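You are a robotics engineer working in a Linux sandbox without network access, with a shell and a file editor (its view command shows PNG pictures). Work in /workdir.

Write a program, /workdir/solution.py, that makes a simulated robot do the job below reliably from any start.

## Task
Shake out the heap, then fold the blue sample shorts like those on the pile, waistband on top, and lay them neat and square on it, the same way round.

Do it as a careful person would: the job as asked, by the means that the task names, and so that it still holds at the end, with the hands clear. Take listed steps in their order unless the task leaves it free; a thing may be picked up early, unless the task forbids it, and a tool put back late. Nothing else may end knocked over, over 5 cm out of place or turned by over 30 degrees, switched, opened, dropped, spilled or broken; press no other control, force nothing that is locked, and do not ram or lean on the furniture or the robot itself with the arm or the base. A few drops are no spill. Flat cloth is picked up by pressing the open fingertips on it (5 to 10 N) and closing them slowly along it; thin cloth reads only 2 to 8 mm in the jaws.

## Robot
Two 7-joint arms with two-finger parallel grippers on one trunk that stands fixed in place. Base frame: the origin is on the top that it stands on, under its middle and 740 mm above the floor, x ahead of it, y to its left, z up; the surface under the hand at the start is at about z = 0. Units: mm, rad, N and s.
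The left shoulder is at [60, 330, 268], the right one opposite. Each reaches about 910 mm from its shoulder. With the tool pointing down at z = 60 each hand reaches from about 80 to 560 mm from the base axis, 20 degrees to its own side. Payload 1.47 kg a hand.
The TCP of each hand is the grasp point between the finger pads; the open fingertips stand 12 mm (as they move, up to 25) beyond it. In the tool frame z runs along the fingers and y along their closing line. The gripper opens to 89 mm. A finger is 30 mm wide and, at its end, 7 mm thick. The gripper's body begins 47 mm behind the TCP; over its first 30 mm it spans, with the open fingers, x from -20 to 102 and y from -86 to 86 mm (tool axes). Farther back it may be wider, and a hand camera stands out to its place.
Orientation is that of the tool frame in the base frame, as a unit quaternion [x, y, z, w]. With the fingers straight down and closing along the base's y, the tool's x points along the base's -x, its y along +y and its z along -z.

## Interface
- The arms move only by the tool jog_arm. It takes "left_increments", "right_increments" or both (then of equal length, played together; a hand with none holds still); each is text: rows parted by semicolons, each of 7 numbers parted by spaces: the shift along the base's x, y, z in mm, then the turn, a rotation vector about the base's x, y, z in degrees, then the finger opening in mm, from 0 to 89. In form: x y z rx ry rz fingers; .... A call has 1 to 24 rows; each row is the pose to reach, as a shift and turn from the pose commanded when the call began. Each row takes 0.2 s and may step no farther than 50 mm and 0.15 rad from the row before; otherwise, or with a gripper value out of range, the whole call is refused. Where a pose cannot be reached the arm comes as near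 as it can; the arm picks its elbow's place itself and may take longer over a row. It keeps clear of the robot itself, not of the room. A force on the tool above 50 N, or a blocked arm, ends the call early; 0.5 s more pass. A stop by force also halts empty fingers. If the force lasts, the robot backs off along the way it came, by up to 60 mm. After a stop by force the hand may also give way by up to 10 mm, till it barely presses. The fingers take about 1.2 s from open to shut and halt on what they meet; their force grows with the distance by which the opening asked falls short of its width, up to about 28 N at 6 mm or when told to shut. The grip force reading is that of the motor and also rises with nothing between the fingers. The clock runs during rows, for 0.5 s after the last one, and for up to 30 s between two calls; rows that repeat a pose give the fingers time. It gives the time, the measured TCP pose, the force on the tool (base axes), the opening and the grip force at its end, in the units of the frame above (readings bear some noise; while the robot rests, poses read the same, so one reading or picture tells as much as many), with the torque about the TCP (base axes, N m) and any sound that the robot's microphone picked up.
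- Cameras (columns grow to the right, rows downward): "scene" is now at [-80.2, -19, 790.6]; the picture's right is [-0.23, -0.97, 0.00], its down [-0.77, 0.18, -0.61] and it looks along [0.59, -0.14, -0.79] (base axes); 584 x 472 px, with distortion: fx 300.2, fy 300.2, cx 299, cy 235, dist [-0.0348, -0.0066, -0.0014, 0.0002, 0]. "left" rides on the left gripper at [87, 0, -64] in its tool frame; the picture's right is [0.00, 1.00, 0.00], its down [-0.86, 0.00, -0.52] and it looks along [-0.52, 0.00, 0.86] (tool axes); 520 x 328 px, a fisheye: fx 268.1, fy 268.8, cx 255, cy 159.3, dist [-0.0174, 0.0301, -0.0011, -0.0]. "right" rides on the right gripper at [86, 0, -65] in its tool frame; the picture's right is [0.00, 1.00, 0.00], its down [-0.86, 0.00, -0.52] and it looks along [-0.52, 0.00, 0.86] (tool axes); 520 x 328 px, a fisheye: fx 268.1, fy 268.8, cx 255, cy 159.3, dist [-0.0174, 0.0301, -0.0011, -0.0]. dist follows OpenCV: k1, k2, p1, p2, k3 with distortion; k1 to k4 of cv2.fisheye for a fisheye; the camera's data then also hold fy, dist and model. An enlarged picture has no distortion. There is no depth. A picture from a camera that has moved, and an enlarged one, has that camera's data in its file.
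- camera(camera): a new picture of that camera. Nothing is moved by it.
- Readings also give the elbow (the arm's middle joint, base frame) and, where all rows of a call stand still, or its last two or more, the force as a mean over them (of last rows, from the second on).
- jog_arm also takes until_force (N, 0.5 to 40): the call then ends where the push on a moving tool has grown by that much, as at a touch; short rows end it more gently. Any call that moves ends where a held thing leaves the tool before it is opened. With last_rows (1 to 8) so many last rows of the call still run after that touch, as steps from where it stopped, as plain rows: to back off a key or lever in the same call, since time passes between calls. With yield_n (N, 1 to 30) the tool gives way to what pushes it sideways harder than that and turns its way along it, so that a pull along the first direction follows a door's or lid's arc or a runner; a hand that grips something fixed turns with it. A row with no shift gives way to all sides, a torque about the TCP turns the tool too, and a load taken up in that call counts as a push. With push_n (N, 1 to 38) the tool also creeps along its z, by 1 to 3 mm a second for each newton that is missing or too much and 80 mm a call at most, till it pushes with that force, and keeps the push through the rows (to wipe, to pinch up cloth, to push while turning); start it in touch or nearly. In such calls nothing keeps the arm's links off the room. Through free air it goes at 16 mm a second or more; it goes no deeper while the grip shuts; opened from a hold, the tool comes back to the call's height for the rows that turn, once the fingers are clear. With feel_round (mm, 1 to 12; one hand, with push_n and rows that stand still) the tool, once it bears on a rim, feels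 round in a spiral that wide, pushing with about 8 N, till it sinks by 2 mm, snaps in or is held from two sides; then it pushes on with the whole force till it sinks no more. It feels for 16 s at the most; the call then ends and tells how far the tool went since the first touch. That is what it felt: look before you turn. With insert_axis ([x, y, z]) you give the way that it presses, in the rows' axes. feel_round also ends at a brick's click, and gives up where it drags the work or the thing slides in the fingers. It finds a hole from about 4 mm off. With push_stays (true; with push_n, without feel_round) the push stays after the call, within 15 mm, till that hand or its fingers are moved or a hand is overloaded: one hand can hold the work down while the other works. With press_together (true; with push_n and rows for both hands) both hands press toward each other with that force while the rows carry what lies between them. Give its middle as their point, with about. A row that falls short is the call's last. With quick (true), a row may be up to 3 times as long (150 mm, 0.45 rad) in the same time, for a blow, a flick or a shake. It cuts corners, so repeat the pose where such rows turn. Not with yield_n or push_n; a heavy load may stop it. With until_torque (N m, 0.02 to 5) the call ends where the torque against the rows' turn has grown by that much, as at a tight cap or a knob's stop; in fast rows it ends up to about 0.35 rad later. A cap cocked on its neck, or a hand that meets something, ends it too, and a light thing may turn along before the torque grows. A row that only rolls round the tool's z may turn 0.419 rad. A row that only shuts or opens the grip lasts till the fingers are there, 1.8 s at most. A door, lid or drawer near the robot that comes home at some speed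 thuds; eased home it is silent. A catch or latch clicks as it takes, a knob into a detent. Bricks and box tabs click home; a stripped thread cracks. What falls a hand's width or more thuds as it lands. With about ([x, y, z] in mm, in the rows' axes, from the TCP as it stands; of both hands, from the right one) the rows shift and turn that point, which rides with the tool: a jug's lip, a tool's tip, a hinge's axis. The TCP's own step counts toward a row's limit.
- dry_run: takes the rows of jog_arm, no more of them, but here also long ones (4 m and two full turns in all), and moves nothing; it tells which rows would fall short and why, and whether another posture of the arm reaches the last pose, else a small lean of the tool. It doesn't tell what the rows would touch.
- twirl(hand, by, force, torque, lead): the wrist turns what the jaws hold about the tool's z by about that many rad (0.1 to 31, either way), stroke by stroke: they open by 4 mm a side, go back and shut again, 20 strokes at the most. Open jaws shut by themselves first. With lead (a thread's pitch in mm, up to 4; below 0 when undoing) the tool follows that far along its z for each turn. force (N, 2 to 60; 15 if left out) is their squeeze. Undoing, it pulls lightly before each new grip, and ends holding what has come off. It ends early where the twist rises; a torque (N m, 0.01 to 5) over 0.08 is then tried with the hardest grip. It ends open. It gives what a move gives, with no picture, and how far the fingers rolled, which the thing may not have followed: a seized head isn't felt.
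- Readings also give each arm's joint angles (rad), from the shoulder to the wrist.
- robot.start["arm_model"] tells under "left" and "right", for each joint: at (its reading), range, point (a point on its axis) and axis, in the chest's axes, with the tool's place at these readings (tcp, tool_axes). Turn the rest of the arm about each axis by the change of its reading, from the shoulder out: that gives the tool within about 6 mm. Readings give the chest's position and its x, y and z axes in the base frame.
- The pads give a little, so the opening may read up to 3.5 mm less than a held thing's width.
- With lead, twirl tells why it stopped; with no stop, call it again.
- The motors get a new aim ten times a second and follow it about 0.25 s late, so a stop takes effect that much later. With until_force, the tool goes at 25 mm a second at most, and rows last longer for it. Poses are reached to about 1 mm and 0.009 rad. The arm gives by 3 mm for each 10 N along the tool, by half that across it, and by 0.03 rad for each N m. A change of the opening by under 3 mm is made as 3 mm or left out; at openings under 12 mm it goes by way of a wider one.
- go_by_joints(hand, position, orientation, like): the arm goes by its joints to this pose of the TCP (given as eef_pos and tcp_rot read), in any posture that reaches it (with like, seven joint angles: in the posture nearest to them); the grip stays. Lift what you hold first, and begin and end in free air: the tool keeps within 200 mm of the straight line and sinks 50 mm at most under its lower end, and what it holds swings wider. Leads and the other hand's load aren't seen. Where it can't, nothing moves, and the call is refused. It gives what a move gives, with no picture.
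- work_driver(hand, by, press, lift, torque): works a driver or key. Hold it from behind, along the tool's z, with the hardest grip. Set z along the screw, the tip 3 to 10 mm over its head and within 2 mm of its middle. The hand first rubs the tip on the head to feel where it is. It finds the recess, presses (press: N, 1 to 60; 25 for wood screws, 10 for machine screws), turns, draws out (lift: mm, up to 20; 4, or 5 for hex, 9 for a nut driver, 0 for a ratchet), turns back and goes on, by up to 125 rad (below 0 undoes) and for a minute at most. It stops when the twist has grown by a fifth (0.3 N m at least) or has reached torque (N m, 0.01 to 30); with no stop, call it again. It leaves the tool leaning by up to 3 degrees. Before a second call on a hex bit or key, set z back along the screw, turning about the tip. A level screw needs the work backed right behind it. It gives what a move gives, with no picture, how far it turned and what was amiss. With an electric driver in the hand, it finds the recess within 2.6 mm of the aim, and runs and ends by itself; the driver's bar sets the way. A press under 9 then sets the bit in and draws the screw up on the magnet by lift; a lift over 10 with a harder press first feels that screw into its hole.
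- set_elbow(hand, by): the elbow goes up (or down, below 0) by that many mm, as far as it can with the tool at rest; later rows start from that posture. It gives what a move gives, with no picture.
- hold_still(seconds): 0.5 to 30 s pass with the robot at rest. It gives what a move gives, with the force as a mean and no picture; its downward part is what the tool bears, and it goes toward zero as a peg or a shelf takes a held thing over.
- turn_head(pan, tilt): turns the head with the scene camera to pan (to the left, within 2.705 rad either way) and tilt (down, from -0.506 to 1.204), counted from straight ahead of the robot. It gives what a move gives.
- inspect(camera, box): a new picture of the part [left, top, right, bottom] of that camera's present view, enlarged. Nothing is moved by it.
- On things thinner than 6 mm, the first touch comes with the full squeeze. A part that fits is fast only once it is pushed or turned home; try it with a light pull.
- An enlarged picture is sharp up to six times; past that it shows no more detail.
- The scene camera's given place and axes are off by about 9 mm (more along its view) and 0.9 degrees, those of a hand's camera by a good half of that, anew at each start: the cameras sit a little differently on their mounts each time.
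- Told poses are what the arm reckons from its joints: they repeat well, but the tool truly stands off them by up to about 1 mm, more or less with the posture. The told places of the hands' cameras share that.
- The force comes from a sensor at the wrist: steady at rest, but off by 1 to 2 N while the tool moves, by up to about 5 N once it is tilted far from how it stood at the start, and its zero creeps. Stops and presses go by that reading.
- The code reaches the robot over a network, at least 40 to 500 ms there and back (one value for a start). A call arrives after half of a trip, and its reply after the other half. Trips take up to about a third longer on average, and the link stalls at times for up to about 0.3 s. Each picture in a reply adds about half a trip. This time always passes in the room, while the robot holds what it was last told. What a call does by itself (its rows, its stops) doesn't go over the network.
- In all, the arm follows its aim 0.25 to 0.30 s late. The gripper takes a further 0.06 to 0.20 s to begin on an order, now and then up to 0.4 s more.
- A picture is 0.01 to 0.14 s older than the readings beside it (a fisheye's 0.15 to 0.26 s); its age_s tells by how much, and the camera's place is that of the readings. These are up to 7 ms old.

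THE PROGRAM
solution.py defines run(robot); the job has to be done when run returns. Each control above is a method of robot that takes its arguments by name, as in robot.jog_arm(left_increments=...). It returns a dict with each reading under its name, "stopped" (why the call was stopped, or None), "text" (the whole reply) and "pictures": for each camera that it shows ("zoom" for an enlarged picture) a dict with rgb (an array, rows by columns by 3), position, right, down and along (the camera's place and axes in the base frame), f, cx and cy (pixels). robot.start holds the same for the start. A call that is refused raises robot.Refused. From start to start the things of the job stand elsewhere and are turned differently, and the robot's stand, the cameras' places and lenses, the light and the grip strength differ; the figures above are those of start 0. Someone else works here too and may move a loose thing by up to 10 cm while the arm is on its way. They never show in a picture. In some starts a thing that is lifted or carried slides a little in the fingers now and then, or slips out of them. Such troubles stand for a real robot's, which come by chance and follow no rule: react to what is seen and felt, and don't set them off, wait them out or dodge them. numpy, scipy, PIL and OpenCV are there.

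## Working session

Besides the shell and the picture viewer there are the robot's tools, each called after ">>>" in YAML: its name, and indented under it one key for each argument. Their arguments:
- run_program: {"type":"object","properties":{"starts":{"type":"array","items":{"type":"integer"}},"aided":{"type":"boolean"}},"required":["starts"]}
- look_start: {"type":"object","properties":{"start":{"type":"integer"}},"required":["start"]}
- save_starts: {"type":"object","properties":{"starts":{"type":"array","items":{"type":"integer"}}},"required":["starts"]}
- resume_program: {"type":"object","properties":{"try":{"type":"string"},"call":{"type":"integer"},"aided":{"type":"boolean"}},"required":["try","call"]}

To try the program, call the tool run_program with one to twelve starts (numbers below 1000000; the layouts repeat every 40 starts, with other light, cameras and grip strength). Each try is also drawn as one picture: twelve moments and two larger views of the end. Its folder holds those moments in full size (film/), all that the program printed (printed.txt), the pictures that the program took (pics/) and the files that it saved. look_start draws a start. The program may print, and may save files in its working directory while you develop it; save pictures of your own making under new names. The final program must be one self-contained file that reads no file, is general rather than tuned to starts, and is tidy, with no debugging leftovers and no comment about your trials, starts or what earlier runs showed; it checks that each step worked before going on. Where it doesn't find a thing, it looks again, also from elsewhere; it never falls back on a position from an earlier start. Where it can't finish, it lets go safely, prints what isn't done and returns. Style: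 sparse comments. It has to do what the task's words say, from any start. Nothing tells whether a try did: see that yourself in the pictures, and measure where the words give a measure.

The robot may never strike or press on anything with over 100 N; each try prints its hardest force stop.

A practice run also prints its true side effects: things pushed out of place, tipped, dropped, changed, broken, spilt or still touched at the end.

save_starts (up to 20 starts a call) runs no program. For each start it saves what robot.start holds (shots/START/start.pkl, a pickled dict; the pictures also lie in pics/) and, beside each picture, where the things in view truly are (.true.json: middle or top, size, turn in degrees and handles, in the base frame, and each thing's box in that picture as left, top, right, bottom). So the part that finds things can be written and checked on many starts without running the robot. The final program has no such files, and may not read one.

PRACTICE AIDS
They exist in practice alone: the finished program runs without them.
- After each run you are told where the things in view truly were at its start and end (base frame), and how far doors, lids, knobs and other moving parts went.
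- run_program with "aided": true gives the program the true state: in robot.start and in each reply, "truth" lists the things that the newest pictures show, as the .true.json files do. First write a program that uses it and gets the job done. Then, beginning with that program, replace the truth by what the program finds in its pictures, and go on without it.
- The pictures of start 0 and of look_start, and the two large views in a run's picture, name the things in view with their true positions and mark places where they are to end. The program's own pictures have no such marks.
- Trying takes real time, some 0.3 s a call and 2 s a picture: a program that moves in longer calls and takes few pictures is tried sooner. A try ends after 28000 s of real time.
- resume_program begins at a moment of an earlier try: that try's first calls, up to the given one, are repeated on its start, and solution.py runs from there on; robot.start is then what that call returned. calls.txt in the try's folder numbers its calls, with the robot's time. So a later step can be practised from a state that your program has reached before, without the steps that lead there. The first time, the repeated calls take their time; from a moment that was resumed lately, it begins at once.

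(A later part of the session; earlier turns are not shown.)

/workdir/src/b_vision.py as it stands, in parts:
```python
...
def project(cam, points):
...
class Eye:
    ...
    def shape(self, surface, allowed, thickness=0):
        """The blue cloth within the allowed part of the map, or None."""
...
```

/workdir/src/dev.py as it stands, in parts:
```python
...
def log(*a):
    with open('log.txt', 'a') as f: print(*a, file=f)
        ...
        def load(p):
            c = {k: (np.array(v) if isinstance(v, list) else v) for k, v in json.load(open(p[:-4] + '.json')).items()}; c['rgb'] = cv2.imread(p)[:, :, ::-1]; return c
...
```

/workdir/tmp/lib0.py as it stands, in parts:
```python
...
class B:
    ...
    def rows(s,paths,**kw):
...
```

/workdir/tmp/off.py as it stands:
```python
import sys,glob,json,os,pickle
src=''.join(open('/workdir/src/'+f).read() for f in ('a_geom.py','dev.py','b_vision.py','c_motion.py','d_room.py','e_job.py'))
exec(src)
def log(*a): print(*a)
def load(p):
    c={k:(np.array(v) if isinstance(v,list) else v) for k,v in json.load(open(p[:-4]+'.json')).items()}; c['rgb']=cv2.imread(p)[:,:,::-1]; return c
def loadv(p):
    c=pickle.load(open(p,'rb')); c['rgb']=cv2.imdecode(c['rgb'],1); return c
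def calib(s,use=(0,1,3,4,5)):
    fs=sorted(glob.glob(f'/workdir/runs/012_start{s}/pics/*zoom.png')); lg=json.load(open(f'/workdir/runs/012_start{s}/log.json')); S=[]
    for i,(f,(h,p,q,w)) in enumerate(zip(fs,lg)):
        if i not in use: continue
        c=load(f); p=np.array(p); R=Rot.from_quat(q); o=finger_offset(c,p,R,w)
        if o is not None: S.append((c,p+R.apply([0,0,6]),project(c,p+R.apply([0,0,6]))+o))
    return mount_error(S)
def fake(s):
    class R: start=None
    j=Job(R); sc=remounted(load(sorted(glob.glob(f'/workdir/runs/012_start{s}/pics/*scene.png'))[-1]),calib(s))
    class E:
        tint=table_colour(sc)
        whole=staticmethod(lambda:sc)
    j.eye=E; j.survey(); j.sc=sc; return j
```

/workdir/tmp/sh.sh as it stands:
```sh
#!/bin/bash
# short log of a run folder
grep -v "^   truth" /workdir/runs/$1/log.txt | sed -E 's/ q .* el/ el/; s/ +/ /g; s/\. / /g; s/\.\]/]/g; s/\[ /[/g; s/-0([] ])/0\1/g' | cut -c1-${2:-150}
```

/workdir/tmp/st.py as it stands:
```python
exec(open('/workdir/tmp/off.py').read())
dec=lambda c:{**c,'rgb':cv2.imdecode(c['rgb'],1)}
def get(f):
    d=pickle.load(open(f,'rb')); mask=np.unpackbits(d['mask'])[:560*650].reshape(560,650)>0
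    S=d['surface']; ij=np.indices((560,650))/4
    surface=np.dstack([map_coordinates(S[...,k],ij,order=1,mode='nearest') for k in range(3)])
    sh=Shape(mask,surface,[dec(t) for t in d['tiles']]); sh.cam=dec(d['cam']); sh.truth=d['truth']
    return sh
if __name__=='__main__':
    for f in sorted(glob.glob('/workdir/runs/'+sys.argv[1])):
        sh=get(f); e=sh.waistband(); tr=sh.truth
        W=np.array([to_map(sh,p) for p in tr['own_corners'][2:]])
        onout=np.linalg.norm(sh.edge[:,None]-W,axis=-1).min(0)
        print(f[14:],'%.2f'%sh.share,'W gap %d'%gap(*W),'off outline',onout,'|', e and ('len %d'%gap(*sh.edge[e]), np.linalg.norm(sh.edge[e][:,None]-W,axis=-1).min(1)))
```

>>> run_program:
  starts: [3,4,5,8,11,12,14,22,27,29,32,35]
  aided: true

```text
start 3: the program ran to its end; ended at 320 s after 144 calls; force stops 0; side effects: none; picture: runs/029_start3/film.png
truly, at the start (base frame, mm): blue sample shorts middle [311.0, -177.0, 32.0], its own corners (two of the hem, then the upper outer ends) [[271.0, -136.0, 1.0], [299.0, -263.0, 2.0], [348.0, -228.0, 2.0], [358.0, -92.0, 1.0]], the middle of its top edge [419.0, -180.0, 4.0], 23% lying open; folded shorts middle [306.0, 154.0, 30.0], turned 82.0 degrees; folded shorts middle [299.0, 148.0, 14.0], turned 80.0 degrees; sample board middle [301.0, 149.0, 3.0], turned 81.0 degrees
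truly, at the end (base frame, mm): blue sample shorts middle [341.0, -77.0, 19.0], its own corners (two of the hem, then the upper outer ends) [[592.0, -29.0, -50.0], [322.0, 60.0, 42.0], [183.0, -138.0, 3.0], [385.0, -252.0, 30.0]], the middle of its top edge [283.0, -178.0, 5.0], 63% lying open
The shorts lie folded on the pile.

start 4: the program ran to its end; ended at 328 s after 181 calls; force stops 0; side effects: none; picture: runs/029_start4/film.png
truly, at the start (base frame, mm): blue sample shorts middle [325.0, -163.0, 32.0], its own corners (two of the hem, then the upper outer ends) [[365.0, -204.0, 1.0], [337.0, -77.0, 2.0], [288.0, -112.0, 2.0], [278.0, -248.0, 1.0]], the middle of its top edge [217.0, -160.0, 4.0], 23% lying open; folded shorts middle [306.0, 280.0, 30.0], turned 74.0 degrees
truly, at the end (base frame, mm): blue sample shorts middle [414.0, -57.0, 10.0], its own corners (two of the hem, then the upper outer ends) [[142.0, 81.0, 6.0], [384.0, -350.0, 2.0], [591.0, -60.0, -9.0], [472.0, 55.0, 2.0]], the middle of its top edge [520.0, 14.0, 1.0], 68% lying open; folded shorts middle [294.0, 288.0, 30.0], turned 69.0 degrees; folded shorts middle [298.0, 276.0, 14.0], turned 71.0 degrees; sample board middle [301.0, 277.0, 3.0], turned 73.0 degrees
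The shorts lie folded on the pile.

start 5: the program ran to its end; ended at 173 s after 101 calls; force stops 0; side effects: none; picture: runs/029_start5/film.png
truly, at the start (base frame, mm): blue sample shorts middle [522.0, -134.0, 32.0], its own corners (two of the hem, then the upper outer ends) [[579.0, -134.0, 1.0], [469.0, -64.0, 2.0], [460.0, -123.0, 2.0], [548.0, -226.0, 1.0]], the middle of its top edge [443.0, -207.0, 4.0], 23% lying open; folded shorts middle [288.0, 97.0, 30.0], turned 146.0 degrees; folded shorts middle [290.0, 89.0, 14.0], turned 143.0 degrees; sample board middle [290.0, 90.0, 3.0], turned 145.0 degrees; graded nest leaflet middle [578.0, -791.0, 120.0], turned 135.0 degrees
truly, at the end (base frame, mm): blue sample shorts middle [312.0, 93.0, 49.0], its own corners (two of the hem, then the upper outer ends) [[185.0, 108.0, 44.0], [197.0, 142.0, 41.0], [213.0, 22.0, 87.0], [225.0, 2.0, 34.0]], the middle of its top edge [319.0, -70.0, 47.0], 32% lying open
The shorts lie folded on the pile.

start 8: the program ran to its end; ended at 317 s after 167 calls; force stops 0; side effects: none; picture: runs/029_start8/film.png
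truly, at the start (base frame, mm): blue sample shorts middle [488.0, -180.0, 28.0], its own corners (two of the hem, then the upper outer ends) [[515.0, -200.0, 1.0], [441.0, -138.0, 1.0], [456.0, -137.0, 15.0], [493.0, -132.0, 1.0]], the middle of its top edge [420.0, -137.0, 41.0], 24% lying open; folded shorts middle [213.0, 167.0, 30.0], turned 135.0 degrees; folded shorts middle [214.0, 158.0, 14.0], turned 133.0 degrees; sample board middle [214.0, 160.0, 3.0], turned 134.0 degrees
truly, at the end (base frame, mm): blue sample shorts middle [486.0, -177.0, 9.0], its own corners (two of the hem, then the upper outer ends) [[406.0, 100.0, 6.0], [453.0, -399.0, 1.0], [537.0, -381.0, 11.0], [679.0, -136.0, 15.0]], the middle of its top edge [608.0, -246.0, 6.0], 62% lying open
Trying again: the hands did not get where they should.
Trying again: the layers do not come apart.
The shorts lie folded on the pile.

start 11: the program ran to its end; ended at 301 s after 164 calls; force stops 0; side effects: none; picture: runs/029_start11/film.png
truly, at the start (base frame, mm): blue sample shorts middle [484.0, -177.0, 28.0], its own corners (two of the hem, then the upper outer ends) [[458.0, -157.0, 1.0], [532.0, -219.0, 1.0], [517.0, -219.0, 15.0], [480.0, -225.0, 1.0]], the middle of its top edge [553.0, -220.0, 41.0], 24% lying open; folded shorts middle [214.0, 157.0, 30.0], turned 159.0 degrees; folded shorts middle [217.0, 149.0, 14.0], turned 156.0 degrees; sample board middle [217.0, 151.0, 3.0], turned 158.0 degrees
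truly, at the end (base frame, mm): blue sample shorts middle [372.0, -205.0, 10.0], its own corners (two of the hem, then the upper outer ends) [[129.0, -64.0, 16.0], [339.0, -479.0, 29.0], [593.0, -258.0, 6.0], [441.0, -44.0, 3.0]], the middle of its top edge [516.0, -129.0, 2.0], 62% lying open
The shorts lie folded on the pile.

start 12: the program ran to its end; ended at 322 s after 140 calls; force stops 0; side effects: none; picture: runs/029_start12/film.png
truly, at the start (base frame, mm): blue sample shorts middle [486.0, -169.0, 32.0], its own corners (two of the hem, then the upper outer ends) [[544.0, -169.0, 1.0], [434.0, -99.0, 2.0], [424.0, -158.0, 2.0], [513.0, -261.0, 1.0]], the middle of its top edge [408.0, -242.0, 4.0], 23% lying open; folded shorts middle [197.0, 114.0, 30.0], turned 134.0 degrees; graded nest leaflet middle [543.0, -826.0, 120.0], turned 135.0 degrees; folded shorts middle [197.0, 106.0, 14.0], turned 131.0 degrees; sample board middle [197.0, 108.0, 3.0], turned 133.0 degrees
truly, at the end (base frame, mm): blue sample shorts middle [473.0, -428.0, 12.0], its own corners (two of the hem, then the upper outer ends) [[394.0, -661.0, 2.0], [468.0, -185.0, 7.0], [438.0, -290.0, 13.0], [444.0, -477.0, 12.0]], the middle of its top edge [506.0, -366.0, 1.0], 27% lying open
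Trying again: the layers do not come apart.
The shorts lie folded on the pile.

start 14: the program ran to its end; ended at 349 s after 186 calls; force stops 0; side effects: none; picture: runs/029_start14/film.png
truly, at the start (base frame, mm): blue sample shorts middle [486.0, -169.0, 32.0], its own corners (two of the hem, then the upper outer ends) [[544.0, -169.0, 1.0], [434.0, -99.0, 2.0], [424.0, -158.0, 2.0], [513.0, -261.0, 1.0]], the middle of its top edge [408.0, -242.0, 4.0], 23% lying open; graded nest leaflet middle [543.0, -826.0, 120.0], turned 135.0 degrees; folded shorts middle [185.0, 159.0, 30.0], turned 140.0 degrees; folded shorts middle [186.0, 151.0, 14.0], turned 137.0 degrees
truly, at the end (base frame, mm): blue sample shorts middle [401.0, -85.0, 10.0], its own corners (two of the hem, then the upper outer ends) [[450.0, 38.0, 2.0], [640.0, -16.0, 12.0], [268.0, -76.0, 29.0], [194.0, -70.0, 4.0]], the middle of its top edge [237.0, -199.0, 7.0], 55% lying open
Trying again: a hand did not get to the cloth.
Trying again: a hand did not get to the cloth.
Trying again: a hand did not get to the cloth.
Trying again: the halves do not lie on each other.
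The shorts lie folded on the pile.

start 22: the program ran to its end; ended at 271 s after 142 calls; force stops 0; side effects: none; picture: runs/029_start22/film.png
truly, at the start (base frame, mm): blue sample shorts middle [325.0, -163.0, 32.0], its own corners (two of the hem, then the upper outer ends) [[365.0, -204.0, 1.0], [337.0, -77.0, 2.0], [288.0, -112.0, 2.0], [278.0, -248.0, 1.0]], the middle of its top edge [217.0, -160.0, 4.0], 23% lying open; folded shorts middle [316.0, 148.0, 30.0], turned 105.0 degrees; folded shorts middle [312.0, 140.0, 14.0], turned 102.0 degrees; sample board middle [313.0, 142.0, 3.0], turned 104.0 degrees
truly, at the end (base frame, mm): blue sample shorts middle [334.0, 130.0, 50.0], its own corners (two of the hem, then the upper outer ends) [[265.0, 253.0, 46.0], [272.0, 249.0, 39.0], [242.0, 135.0, 99.0], [207.0, 109.0, 46.0]], the middle of its top edge [235.0, 10.0, 58.0], 30% lying open
The shorts lie folded on the pile.

start 27: the program ran to its end; ended at 298 s after 160 calls; force stops 0; side effects: none; picture: runs/029_start27/film.png
truly, at the start (base frame, mm): blue sample shorts middle [484.0, -178.0, 28.0], its own corners (two of the hem, then the upper outer ends) [[457.0, -158.0, 1.0], [531.0, -220.0, 1.0], [516.0, -220.0, 15.0], [480.0, -225.0, 1.0]], the middle of its top edge [552.0, -221.0, 41.0], 24% lying open; folded shorts middle [176.0, 139.0, 30.0], turned 144.0 degrees; folded shorts middle [178.0, 131.0, 14.0], turned 141.0 degrees; sample board middle [177.0, 133.0, 3.0], turned 143.0 degrees
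truly, at the end (base frame, mm): blue sample shorts middle [446.0, -90.0, 12.0], its own corners (two of the hem, then the upper outer ends) [[271.0, 64.0, 42.0], [367.0, -392.0, 18.0], [642.0, -137.0, 20.0], [571.0, 86.0, 12.0]], the middle of its top edge [592.0, -18.0, 11.0], 68% lying open
Trying again: a hand did not get to the cloth.
Trying again: the hands did not get where they should.
The shorts lie folded on the pile.

start 29: the program ran to its end; ended at 332 s after 196 calls; force stops 0; side effects: none; picture: runs/029_start29/film.png
truly, at the start (base frame, mm): blue sample shorts middle [451.0, -152.0, 32.0], its own corners (two of the hem, then the upper outer ends) [[394.0, -152.0, 1.0], [504.0, -222.0, 2.0], [513.0, -162.0, 2.0], [424.0, -59.0, 1.0]], the middle of its top edge [530.0, -79.0, 4.0], 23% lying open; folded shorts middle [214.0, 80.0, 30.0], turned 142.0 degrees; folded shorts middle [215.0, 72.0, 14.0], turned 140.0 degrees; sample board middle [215.0, 74.0, 3.0], turned 141.0 degrees; graded nest leaflet middle [507.0, -790.0, 120.0], turned 135.0 degrees
truly, at the end (base frame, mm): blue sample shorts middle [412.0, -93.0, 10.0], its own corners (two of the hem, then the upper outer ends) [[448.0, 85.0, 1.0], [632.0, -19.0, 5.0], [271.0, -100.0, 15.0], [207.0, -128.0, 2.0]], the middle of its top edge [265.0, -237.0, 3.0], 54% lying open
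Trying again: the halves do not lie on each other.
Trying again: the layers do not come apart.
Trying again: the halves do not lie on each other.
The shorts lie folded on the pile.

start 32: the program ran to its end; ended at 295 s after 149 calls; force stops 0; side effects: none; picture: runs/029_start32/film.png
truly, at the start (base frame, mm): blue sample shorts middle [325.0, -163.0, 32.0], its own corners (two of the hem, then the upper outer ends) [[365.0, -204.0, 1.0], [337.0, -77.0, 2.0], [288.0, -112.0, 2.0], [278.0, -248.0, 1.0]], the middle of its top edge [217.0, -160.0, 4.0], 23% lying open; folded shorts middle [321.0, 201.0, 30.0], turned 67.0 degrees; folded shorts middle [314.0, 197.0, 14.0], turned 65.0 degrees; sample board middle [316.0, 198.0, 3.0], turned 66.0 degrees
truly, at the end (base frame, mm): blue sample shorts middle [317.0, -121.0, 13.0], its own corners (two of the hem, then the upper outer ends) [[241.0, -389.0, 3.0], [165.0, 64.0, 26.0], [383.0, 9.0, 6.0], [446.0, -181.0, 9.0]], the middle of its top edge [460.0, -76.0, 1.0], 61% lying open; folded shorts middle [325.0, 207.0, 30.0], turned 65.0 degrees
Trying again: the shorts do not lie flat.
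The shorts lie folded on the pile.

start 35: the program ran to its end; ended at 309 s after 158 calls; force stops 0; side effects: none; picture: runs/029_start35/film.png
truly, at the start (base frame, mm): blue sample shorts middle [325.0, -163.0, 32.0], its own corners (two of the hem, then the upper outer ends) [[365.0, -204.0, 1.0], [337.0, -77.0, 2.0], [288.0, -112.0, 2.0], [278.0, -248.0, 1.0]], the middle of its top edge [217.0, -160.0, 4.0], 23% lying open; folded shorts middle [313.0, 160.0, 30.0], turned 93.0 degrees; folded shorts middle [308.0, 154.0, 14.0], turned 90.0 degrees; sample board middle [309.0, 155.0, 3.0], turned 92.0 degrees
truly, at the end (base frame, mm): blue sample shorts middle [296.0, -54.0, 22.0], its own corners (two of the hem, then the upper outer ends) [[347.0, -307.0, 26.0], [528.0, 66.0, 1.0], [289.0, 113.0, 52.0], [189.0, -77.0, 22.0]], the middle of its top edge [175.0, 27.0, 26.0], 61% lying open
Trying again: the layers do not come apart.
The shorts lie folded on the pile.
```

```bash
cd /workdir; cat > tmp/sum.sh <<'E'
#!/bin/bash
# one-line story of each try of a batch
cd /workdir
for d in $(ls -d runs/$1_start* | sort -t t -k3 -n); do echo "== $d"; grep -E "^(STEP|RETRY|take|hems|half mis|end box|end true|packet|twists)" $d/log.txt | sed -E 's/STEP open_out after call ([0-9]+) t ([0-9]+)\.[0-9]/o\1/; s/STEP ([a-z]+) after call ([0-9]+) t ([0-9]+)\.[0-9]/\U\1\E@\2 t\3/; s/take share //; s/ cost -?[0-9]+ len / L/; s/ \[0 0\]//; s/ +/ /g; s/\.\]/]/g; s/\. / /g; s/\[ /[/g' | tr '\n' ';' | sed 's/;/; /g'; echo; done
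E
chmod +x tmp/sum.sh; tmp/sum.sh $(ls runs | tail -1 | cut -c1-3)
```

```text
== runs/029_start3
o15; 0.26 L217; o34; 0.49 L302; o55; 0.65 L424 [0 24]; o77; 0.68 L405 [0 12]; o99; 0.57 L443; o122; 0.70 L280; o144; 
== runs/029_start4
o15; 0.29 L227; o35; 0.43 L345; o57; 0.61 L320; o81; 0.87 L380; o108; 0.65 L222; o133; 0.61 L305; o154; 0.82 L464; o181; 
== runs/029_start5
o15; 0.29 L276; o36; 0.58 L301; HALVE@56 t93; hems [381 382] [35 -31]; hems [380 380] [-27 -27]; twists [55, 45]; STACK@84 t145; half misfit 6.7 astray 27 fold 220 width 5 225 slant 3.5; twists [41, 98]; INSPECT@97 t172; end box [-133 -118] [117 120]; end true corners [[-123, -107, 53], [102, -107, 50], [101, 46, 39], [-123, 117, 47]] own [[90, 50, 44], [100, 15, 41], [17, 104, 87], [-4, 113, 34]] neck [-123 117] top 87.0 open 0.32; packet off 12 misfit 4.5 astray 10 turn 2.0; 
== runs/029_start8
o15; 0.28 L208; RETRY the hands did not get where they should; o38; 0.36 L326; o58; 0.53 L401; o80; 0.44 L372; o101; 0.57 L442; RETRY the layers do not come apart; o123; 0.40 L434; o145; 0.70 L499; o167; 
== runs/029_start11
o15; 0.29 L193; o35; 0.67 L232; o55; 0.85 L400; o77; 0.85 L526; o99; 0.59 L535; o119; 0.44 L461; o141; 0.67 L494; o164; 
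== runs/029_start12
o15; 0.29 L207; o34; 0.39 L327; o55; 0.55 L448; o78; 0.38 L375; o99; 0.35 L394; o120; 0.34 L428; RETRY the layers do not come apart; o140; 
== runs/029_start14
o15; 0.29 L214; o34; 0.09 L231; RETRY a hand did not get to the cloth; o40; 0.11 L227; RETRY a hand did not get to the cloth; o46; 0.11 L215 [48 0]; RETRY a hand did not get to the cloth; o52; 0.38 L273; o73; 0.62 L489; o95; 0.42 L414; o116; 0.31 L481 [0 12]; o137; 0.58 L298; HALVE@161 t301; hems [334 334] [52 52]; twists [82, 60]; STACK@180 t344; half misfit 14.9 astray 65 fold 222 width 2 263 slant 0.0; RETRY the halves do not lie on each other; o186; 
== runs/029_start22
o15; 0.29 L234; o34; 0.32 L339; o56; 0.69 L284; HALVE@80 t157; hems [378 372] [73 -33]; hems [373 373] [65 -27]; hems [367 375] [53 -29]; hems [355 376] [-4 -17]; twists [76, 68]; STACK@124 t238; half misfit 5.0 astray 16 fold 222 width 6 220 slant 3.5; twists [145, 54]; INSPECT@138 t269; end box [-133 -116] [124 113]; end true corners [[-124, -99, 49], [89, -114, 56], [127, 18, 46], [-124, 109, 57]] own [[115, 24, 46], [110, 18, 39], [5, 73, 99], [-12, 114, 46]] neck [-115 109] top 99.0 open 0.3; packet off 5 misfit 5.6 astray 7 turn -2.8; 
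== runs/029_start27
o15; 0.28 L298; RETRY a hand did not get to the cloth; o21; 0.27 L191; o40; 0.44 L322; o61; 0.66 L342 [0 12]; RETRY the hands did not get where they should; o79; 0.64 L342; o99; 0.93 L258; o120; 0.77 L246; o139; 0.74 L389 [12 0]; o160; 
== runs/029_start29
o15; 0.29 L259; o35; 0.58 L267 [0 12]; HALVE@57 t90; hems [353 364] [9 -32]; hems [342 361] [55 39]; twists [77, 50]; STACK@84 t134; half misfit 12.5 astray 82 fold 220 width 11 303 slant 0.0; RETRY the halves do not lie on each other; o92; 0.57 L320; o116; 0.53 L276; RETRY the layers do not come apart; o137; 0.44 L282; HALVE@160 t278; hems [379 384] [69 -21]; hems [370 370] [48 48]; twists [67, 50]; STACK@188 t327; half misfit 13.5 astray 78 fold 222 width -3 264 slant 0.0; RETRY the halves do not lie on each other; o196; 
== runs/029_start32
o15; 0.29 L233; o33; 0.32 L252; o53; 0.47 L315; o74; 0.61 L490; o97; 0.65 L270; HALVE@122 t240; hems [263 307] [33 12]; RETRY the shorts do not lie flat; o127; 0.74 L386; o149; 
== runs/029_start35
o15; 0.29 L231; o33; 0.35 L257 [12 0]; o52; 0.34 L325; o73; 0.47 L384; o95; 0.47 L476; RETRY the layers do not come apart; o116; 0.42 L256; o136; 0.54 L260; o158; 
```

```bash
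cd /workdir && cat > tmp/seq.py <<'E'
import cv2,glob,sys,numpy as np
H=int(sys.argv[1]); rows=[]
for r in sys.argv[2:]:
    fs=[f for f in sorted(glob.glob(f'/workdir/runs/{r}/v*.jpg')) if f[-7:-4] in('lie','ang','ist')]
    top,bot=[],[]
    for f in fs:
        im=cv2.imread(f); im=im[40:740,50:750] if 'lie' in f else im[40:740,50:750]
        im=cv2.resize(im,(H,H),interpolation=cv2.INTER_AREA)
        if 'lie' in f:
            if len(top)>len(bot): bot.append(im*0)
            top.append(im)
        else: bot.append(im)
    for k in (top,bot): rows.append(np.hstack((k+[np.zeros((H,H,3),np.uint8)]*8)[:7]))
cv2.imwrite('/workdir/tmp/a.jpg',np.vstack(rows),[1,90])
E
python3 tmp/seq.py 270 029_start11 029_start12 029_start4
```

```text
(no output)
```

View /workdir/tmp/a.jpg

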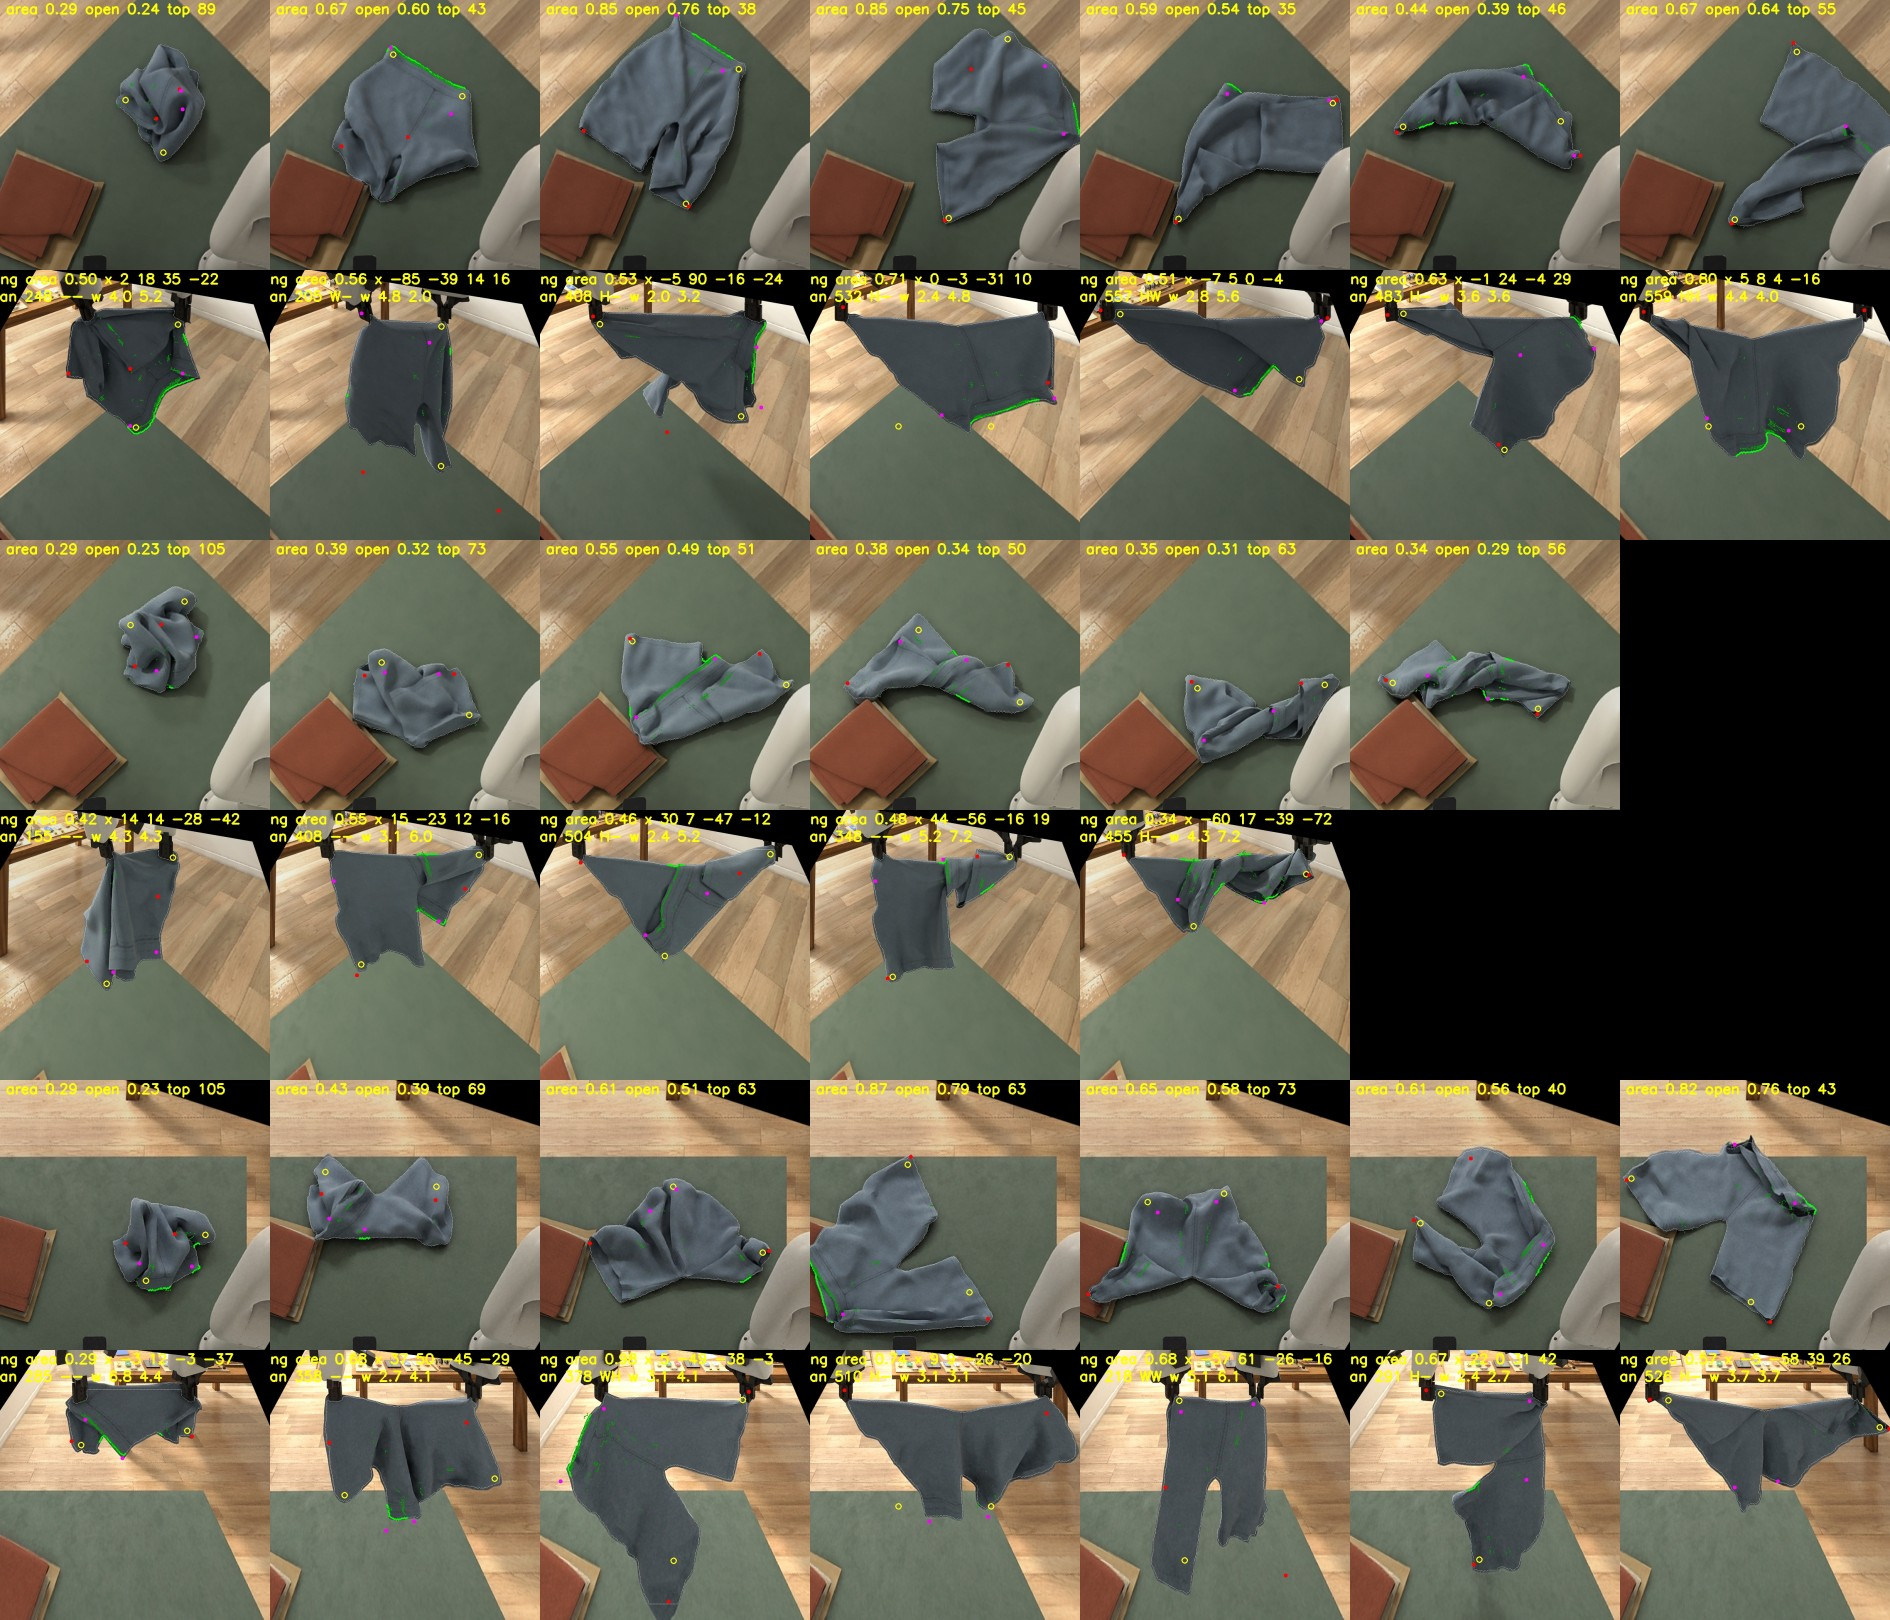

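```bash
cd /workdir && python3 - <<'E'
import cv2,glob,numpy as np
cols=[]
H=300
for s in (14,29,32,5,22):
    fs=sorted(glob.glob(f'runs/029_start{s}/v*.jpg'))
    for i,f in enumerate(fs):
        if 'waist' in f:
            rest=fs[i+1:]; n=next((k for k,g in enumerate(rest) if 'lie' in g),len(rest)); rest=rest[:n]
            op=[g for g in rest if 'open' in g]; pick=[f,op[0],op[-1]]+[g for g in rest if 'half' in g or 'end' in g]
            ims=[]
            for g in pick:
                im=cv2.imread(g)
                if 'open' in g: im=im[130:760,120:750]
                if 'waist' in g: im=im[40:700,70:730]
                if 'half' in g: im=np.pad(im,((0,0),(67,67),(0,0)))
                ims.append(cv2.resize(im,(H,H),interpolation=cv2.INTER_AREA))
            cols.append(np.vstack((ims+[ims[0]*0]*5)[:5]))
cv2.imwrite('tmp/a.jpg',np.hstack(cols),[1,90])
E
```

```text
(no output)
```

View /workdir/tmp/a.jpg

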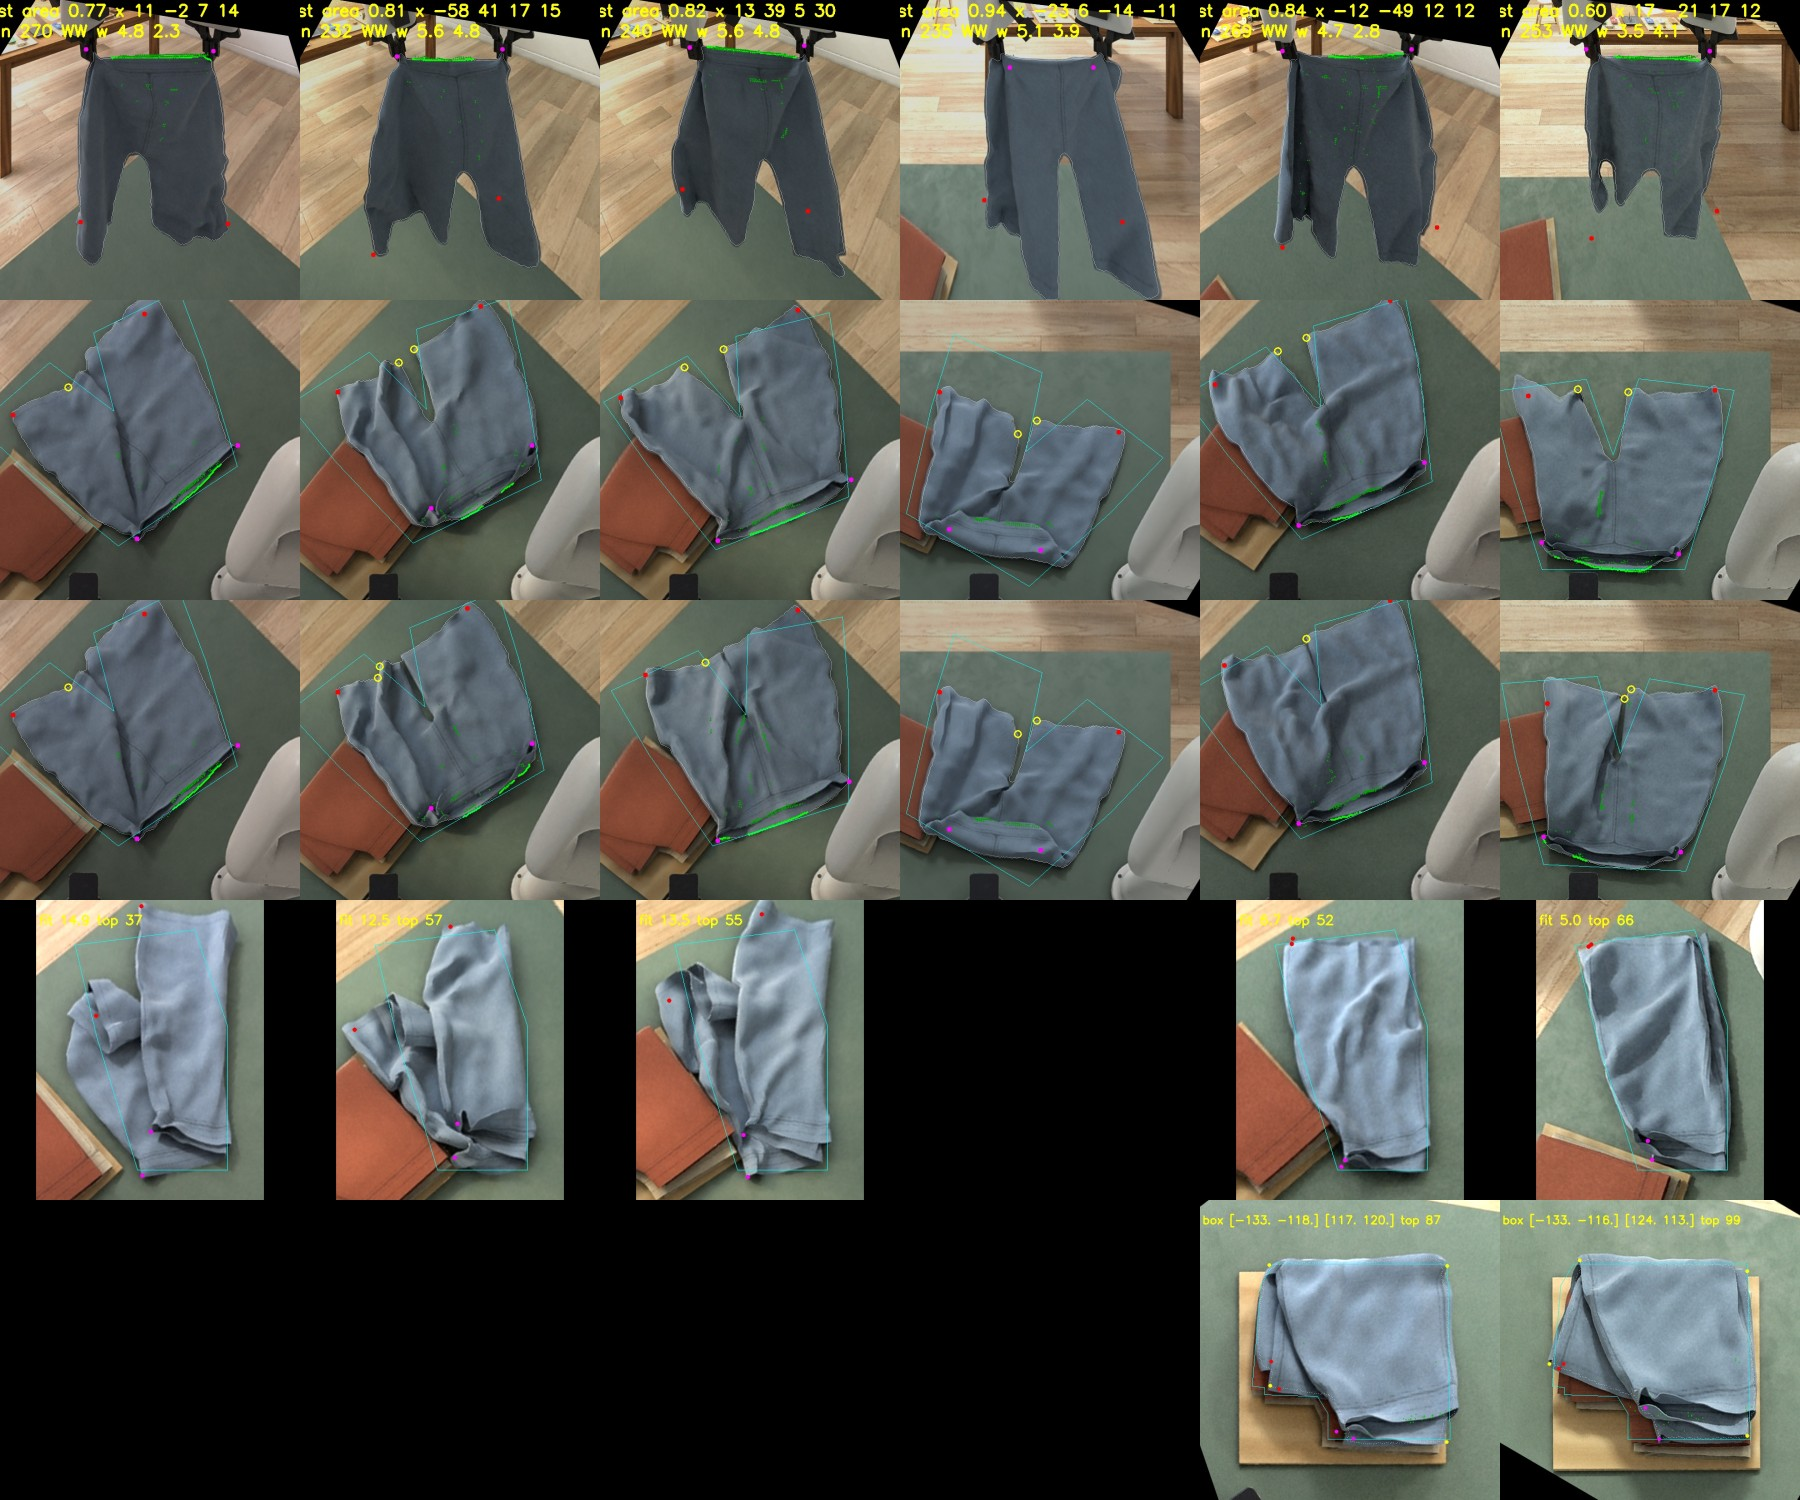

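```bash
cd /workdir && cat > tmp/z.py <<'E'
exec(open('/workdir/tmp/st.py').read().split("if __name__")[0])
ims=[]
for f in sys.argv[1:]:
    d=pickle.load(open(glob.glob('/workdir/runs/'+f)[0],'rb')); c=np.array(d['truth']['own_corners'])[2:]; p=np.vstack([c,d['truth']['neck']]).mean(0)
    cams=[dec(t) for t in d['tiles']]; uv=[project(k,p) for k in cams]
    k=np.argmax([np.minimum(u,np.array(q['rgb'].shape[1::-1])-u).min() for u,q in zip(uv,cams)]); cam=cams[k]
    im=cam['rgb'][...,::-1].copy(); im=np.clip(im*(170/np.percentile(im,85)),0,255).astype(np.uint8)
    for q in c: cv2.circle(im,tuple(project(cam,q).astype(int)),3,(255,0,255),-1)
    ims.append(cv2.resize(im,(int(im.shape[1]*480/im.shape[0]),480)))
cv2.imwrite('/workdir/tmp/a.jpg',np.hstack(ims))
E
ls runs/029_start22/*.pkl; python3 tmp/z.py '029_start22/v10*.pkl' '029_start22/v*half.pkl' '029_start22/v*end.pkl'; tmp/sh.sh 029_start22 120 | sed -n '/^hems \[355/,/STEP stack/p' | cut -c1-100
```

```text
runs/029_start22/job.pkl
runs/029_start22/v01_lie.pkl
runs/029_start22/v02_hang.pkl
runs/029_start22/v03_lie.pkl
runs/029_start22/v04_hang.pkl
runs/029_start22/v05_lie.pkl
runs/029_start22/v06_waist.pkl
runs/029_start22/v07_open.pkl
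runs/029_start22/v08_open.pkl
runs/029_start22/v09_open.pkl
runs/029_start22/v10_open.pkl
runs/029_start22/v11_half.pkl
runs/029_start22/v12_end.pkl
hems [355 376] [-4 -17]
arrange 579 ('l [175 -65 0] -60.0
twists [76, 68]
l t196.9 [124 -62 70] err [0 0 0] face -5 [0 0] F [0 0 0] w 44.3 g 0.1 el-302 1793s
r t196.9 [436 -87 70] err [-1 -1 0] face -5 [0 0] F [0 0 1] w 64.5 g 0.1 el-350 1793s
l t198.3 [124 -62 30] err [-1 0 0] face -5 [0 0] F [1 -1 1] w 44.3 g 0.2 el-346 1799s
r t198.3 [436 -87 30] err [1 1 0] face -5 [0 0] F [0 0 1] w 64.8 g 0.4 el-377 1799s
l t208.3 [123 -61 30] err [1 -2 -1] face -5 [0 0] F [0 1 8] w 4.9 g 28.7 el-348 1930s
r t208.3 [436 -87 30] err [1 0 -1] face -5 [0 0] F [0 -1 7] w 4.3 g 6.0 el-377 1930s
r t214.9 [438 -87 29] err [0 1 -1] face -5 [0 0] F [-1 -1 8] w 4.3 g 7.9 el-378 2028s
l t216.7 [124 -63 200] err [-1 2 -3] face -4 [0 0] F [0 0 -1] w 4.9 g 28.3 el-170 2048s
r t216.7 [437 -86 200] err [-2 -1 -4] face -5 [0 0] F [0 0 0] w 4.1 g 8.1 el-294 2048s
l t219.3 [414 95 380] err [1 -1 0] face -52 [0 0] F [0 -1 -1] w 4.9 g 27.4 el-256 2074s
r t219.3 [607 -152 380] err [0 0 0] face -52 [-1 0] F [0 0 0] w 4.1 g 7.5 el-420 2074s
l t220.9 [395 121 380] err [13 -18 0] face -52 [0 0] F [1 -2 -1] w 4.9 g 28.0 el-246 2088s
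r t220.9 [629 -179 380] err [-15 18 -1] face -52 [2 1] F [0 2 0] w 4.1 g 7.4 el-410 2088s
 ["stopped in row 3 (left hand): the force on the tool changed by as much as was asked; the commande
l t221.9 [410 100 380] err [0 0 0] face -52 [0 0] F [0 0 -1] w 4.9 g 28.0 el-250 2094s
r t221.9 [612 -158 380] err [0 0 0] face -52 [3 1] F [0 0 -1] w 4.1 g 7.4 el-407 2094s
l t227.0 [409 100 380] err [0 0 0] face -52 [0 0] F [1 0 -1] w 4.9 g 28.1 el-249 2134s
r t227.0 [612 -158 380] err [-1 0 0] face -52 [3 1] F [0 0 0] w 4.1 g 7.7 el-406 2134s
l t229.4 [414 95 260] err [0 0 0] face -52 [0 0] F [0 0 -1] w 4.9 g 28.7 el-254 2151s
r t229.4 [617 -164 260] err [1 1 0] face -52 [0 0] F [0 0 0] w 4.1 g 7.3 el-408 2151s
l t233.8 [194 -77 33] err [0 0 1] face -52 [0 0] F [1 0 1] w 4.9 g 27.6 el-337 2187s
r t233.8 [396 -336 33] err [2 0 2] face -52 [1 0] F [1 2 5] w 3.5 g 27.9 el-307 2187s
l t236.4 [194 -77 34] err [0 0 -1] face -52 [0 0] F [0 0 0] w 49.7 g 0.0 el-337 2207s
r t236.4 [398 -336 36] err [0 -1 1] face -52 [0 0] F [0 0 0] w 49.7 g 0.0 el-305 2207s
l t238.8 [450 420 380] err [0 0 0] face 13 [0 0] F [0 0 0] w 88.3 g 0.1 el-236 2219s
r t238.8 [640 -440 380] err [-1 1 -5] face -11 [3 -1] F [0 0 1] w 88.3 g 0.1 el-426 2219s
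STEP stack after call 124 t 238.8
```

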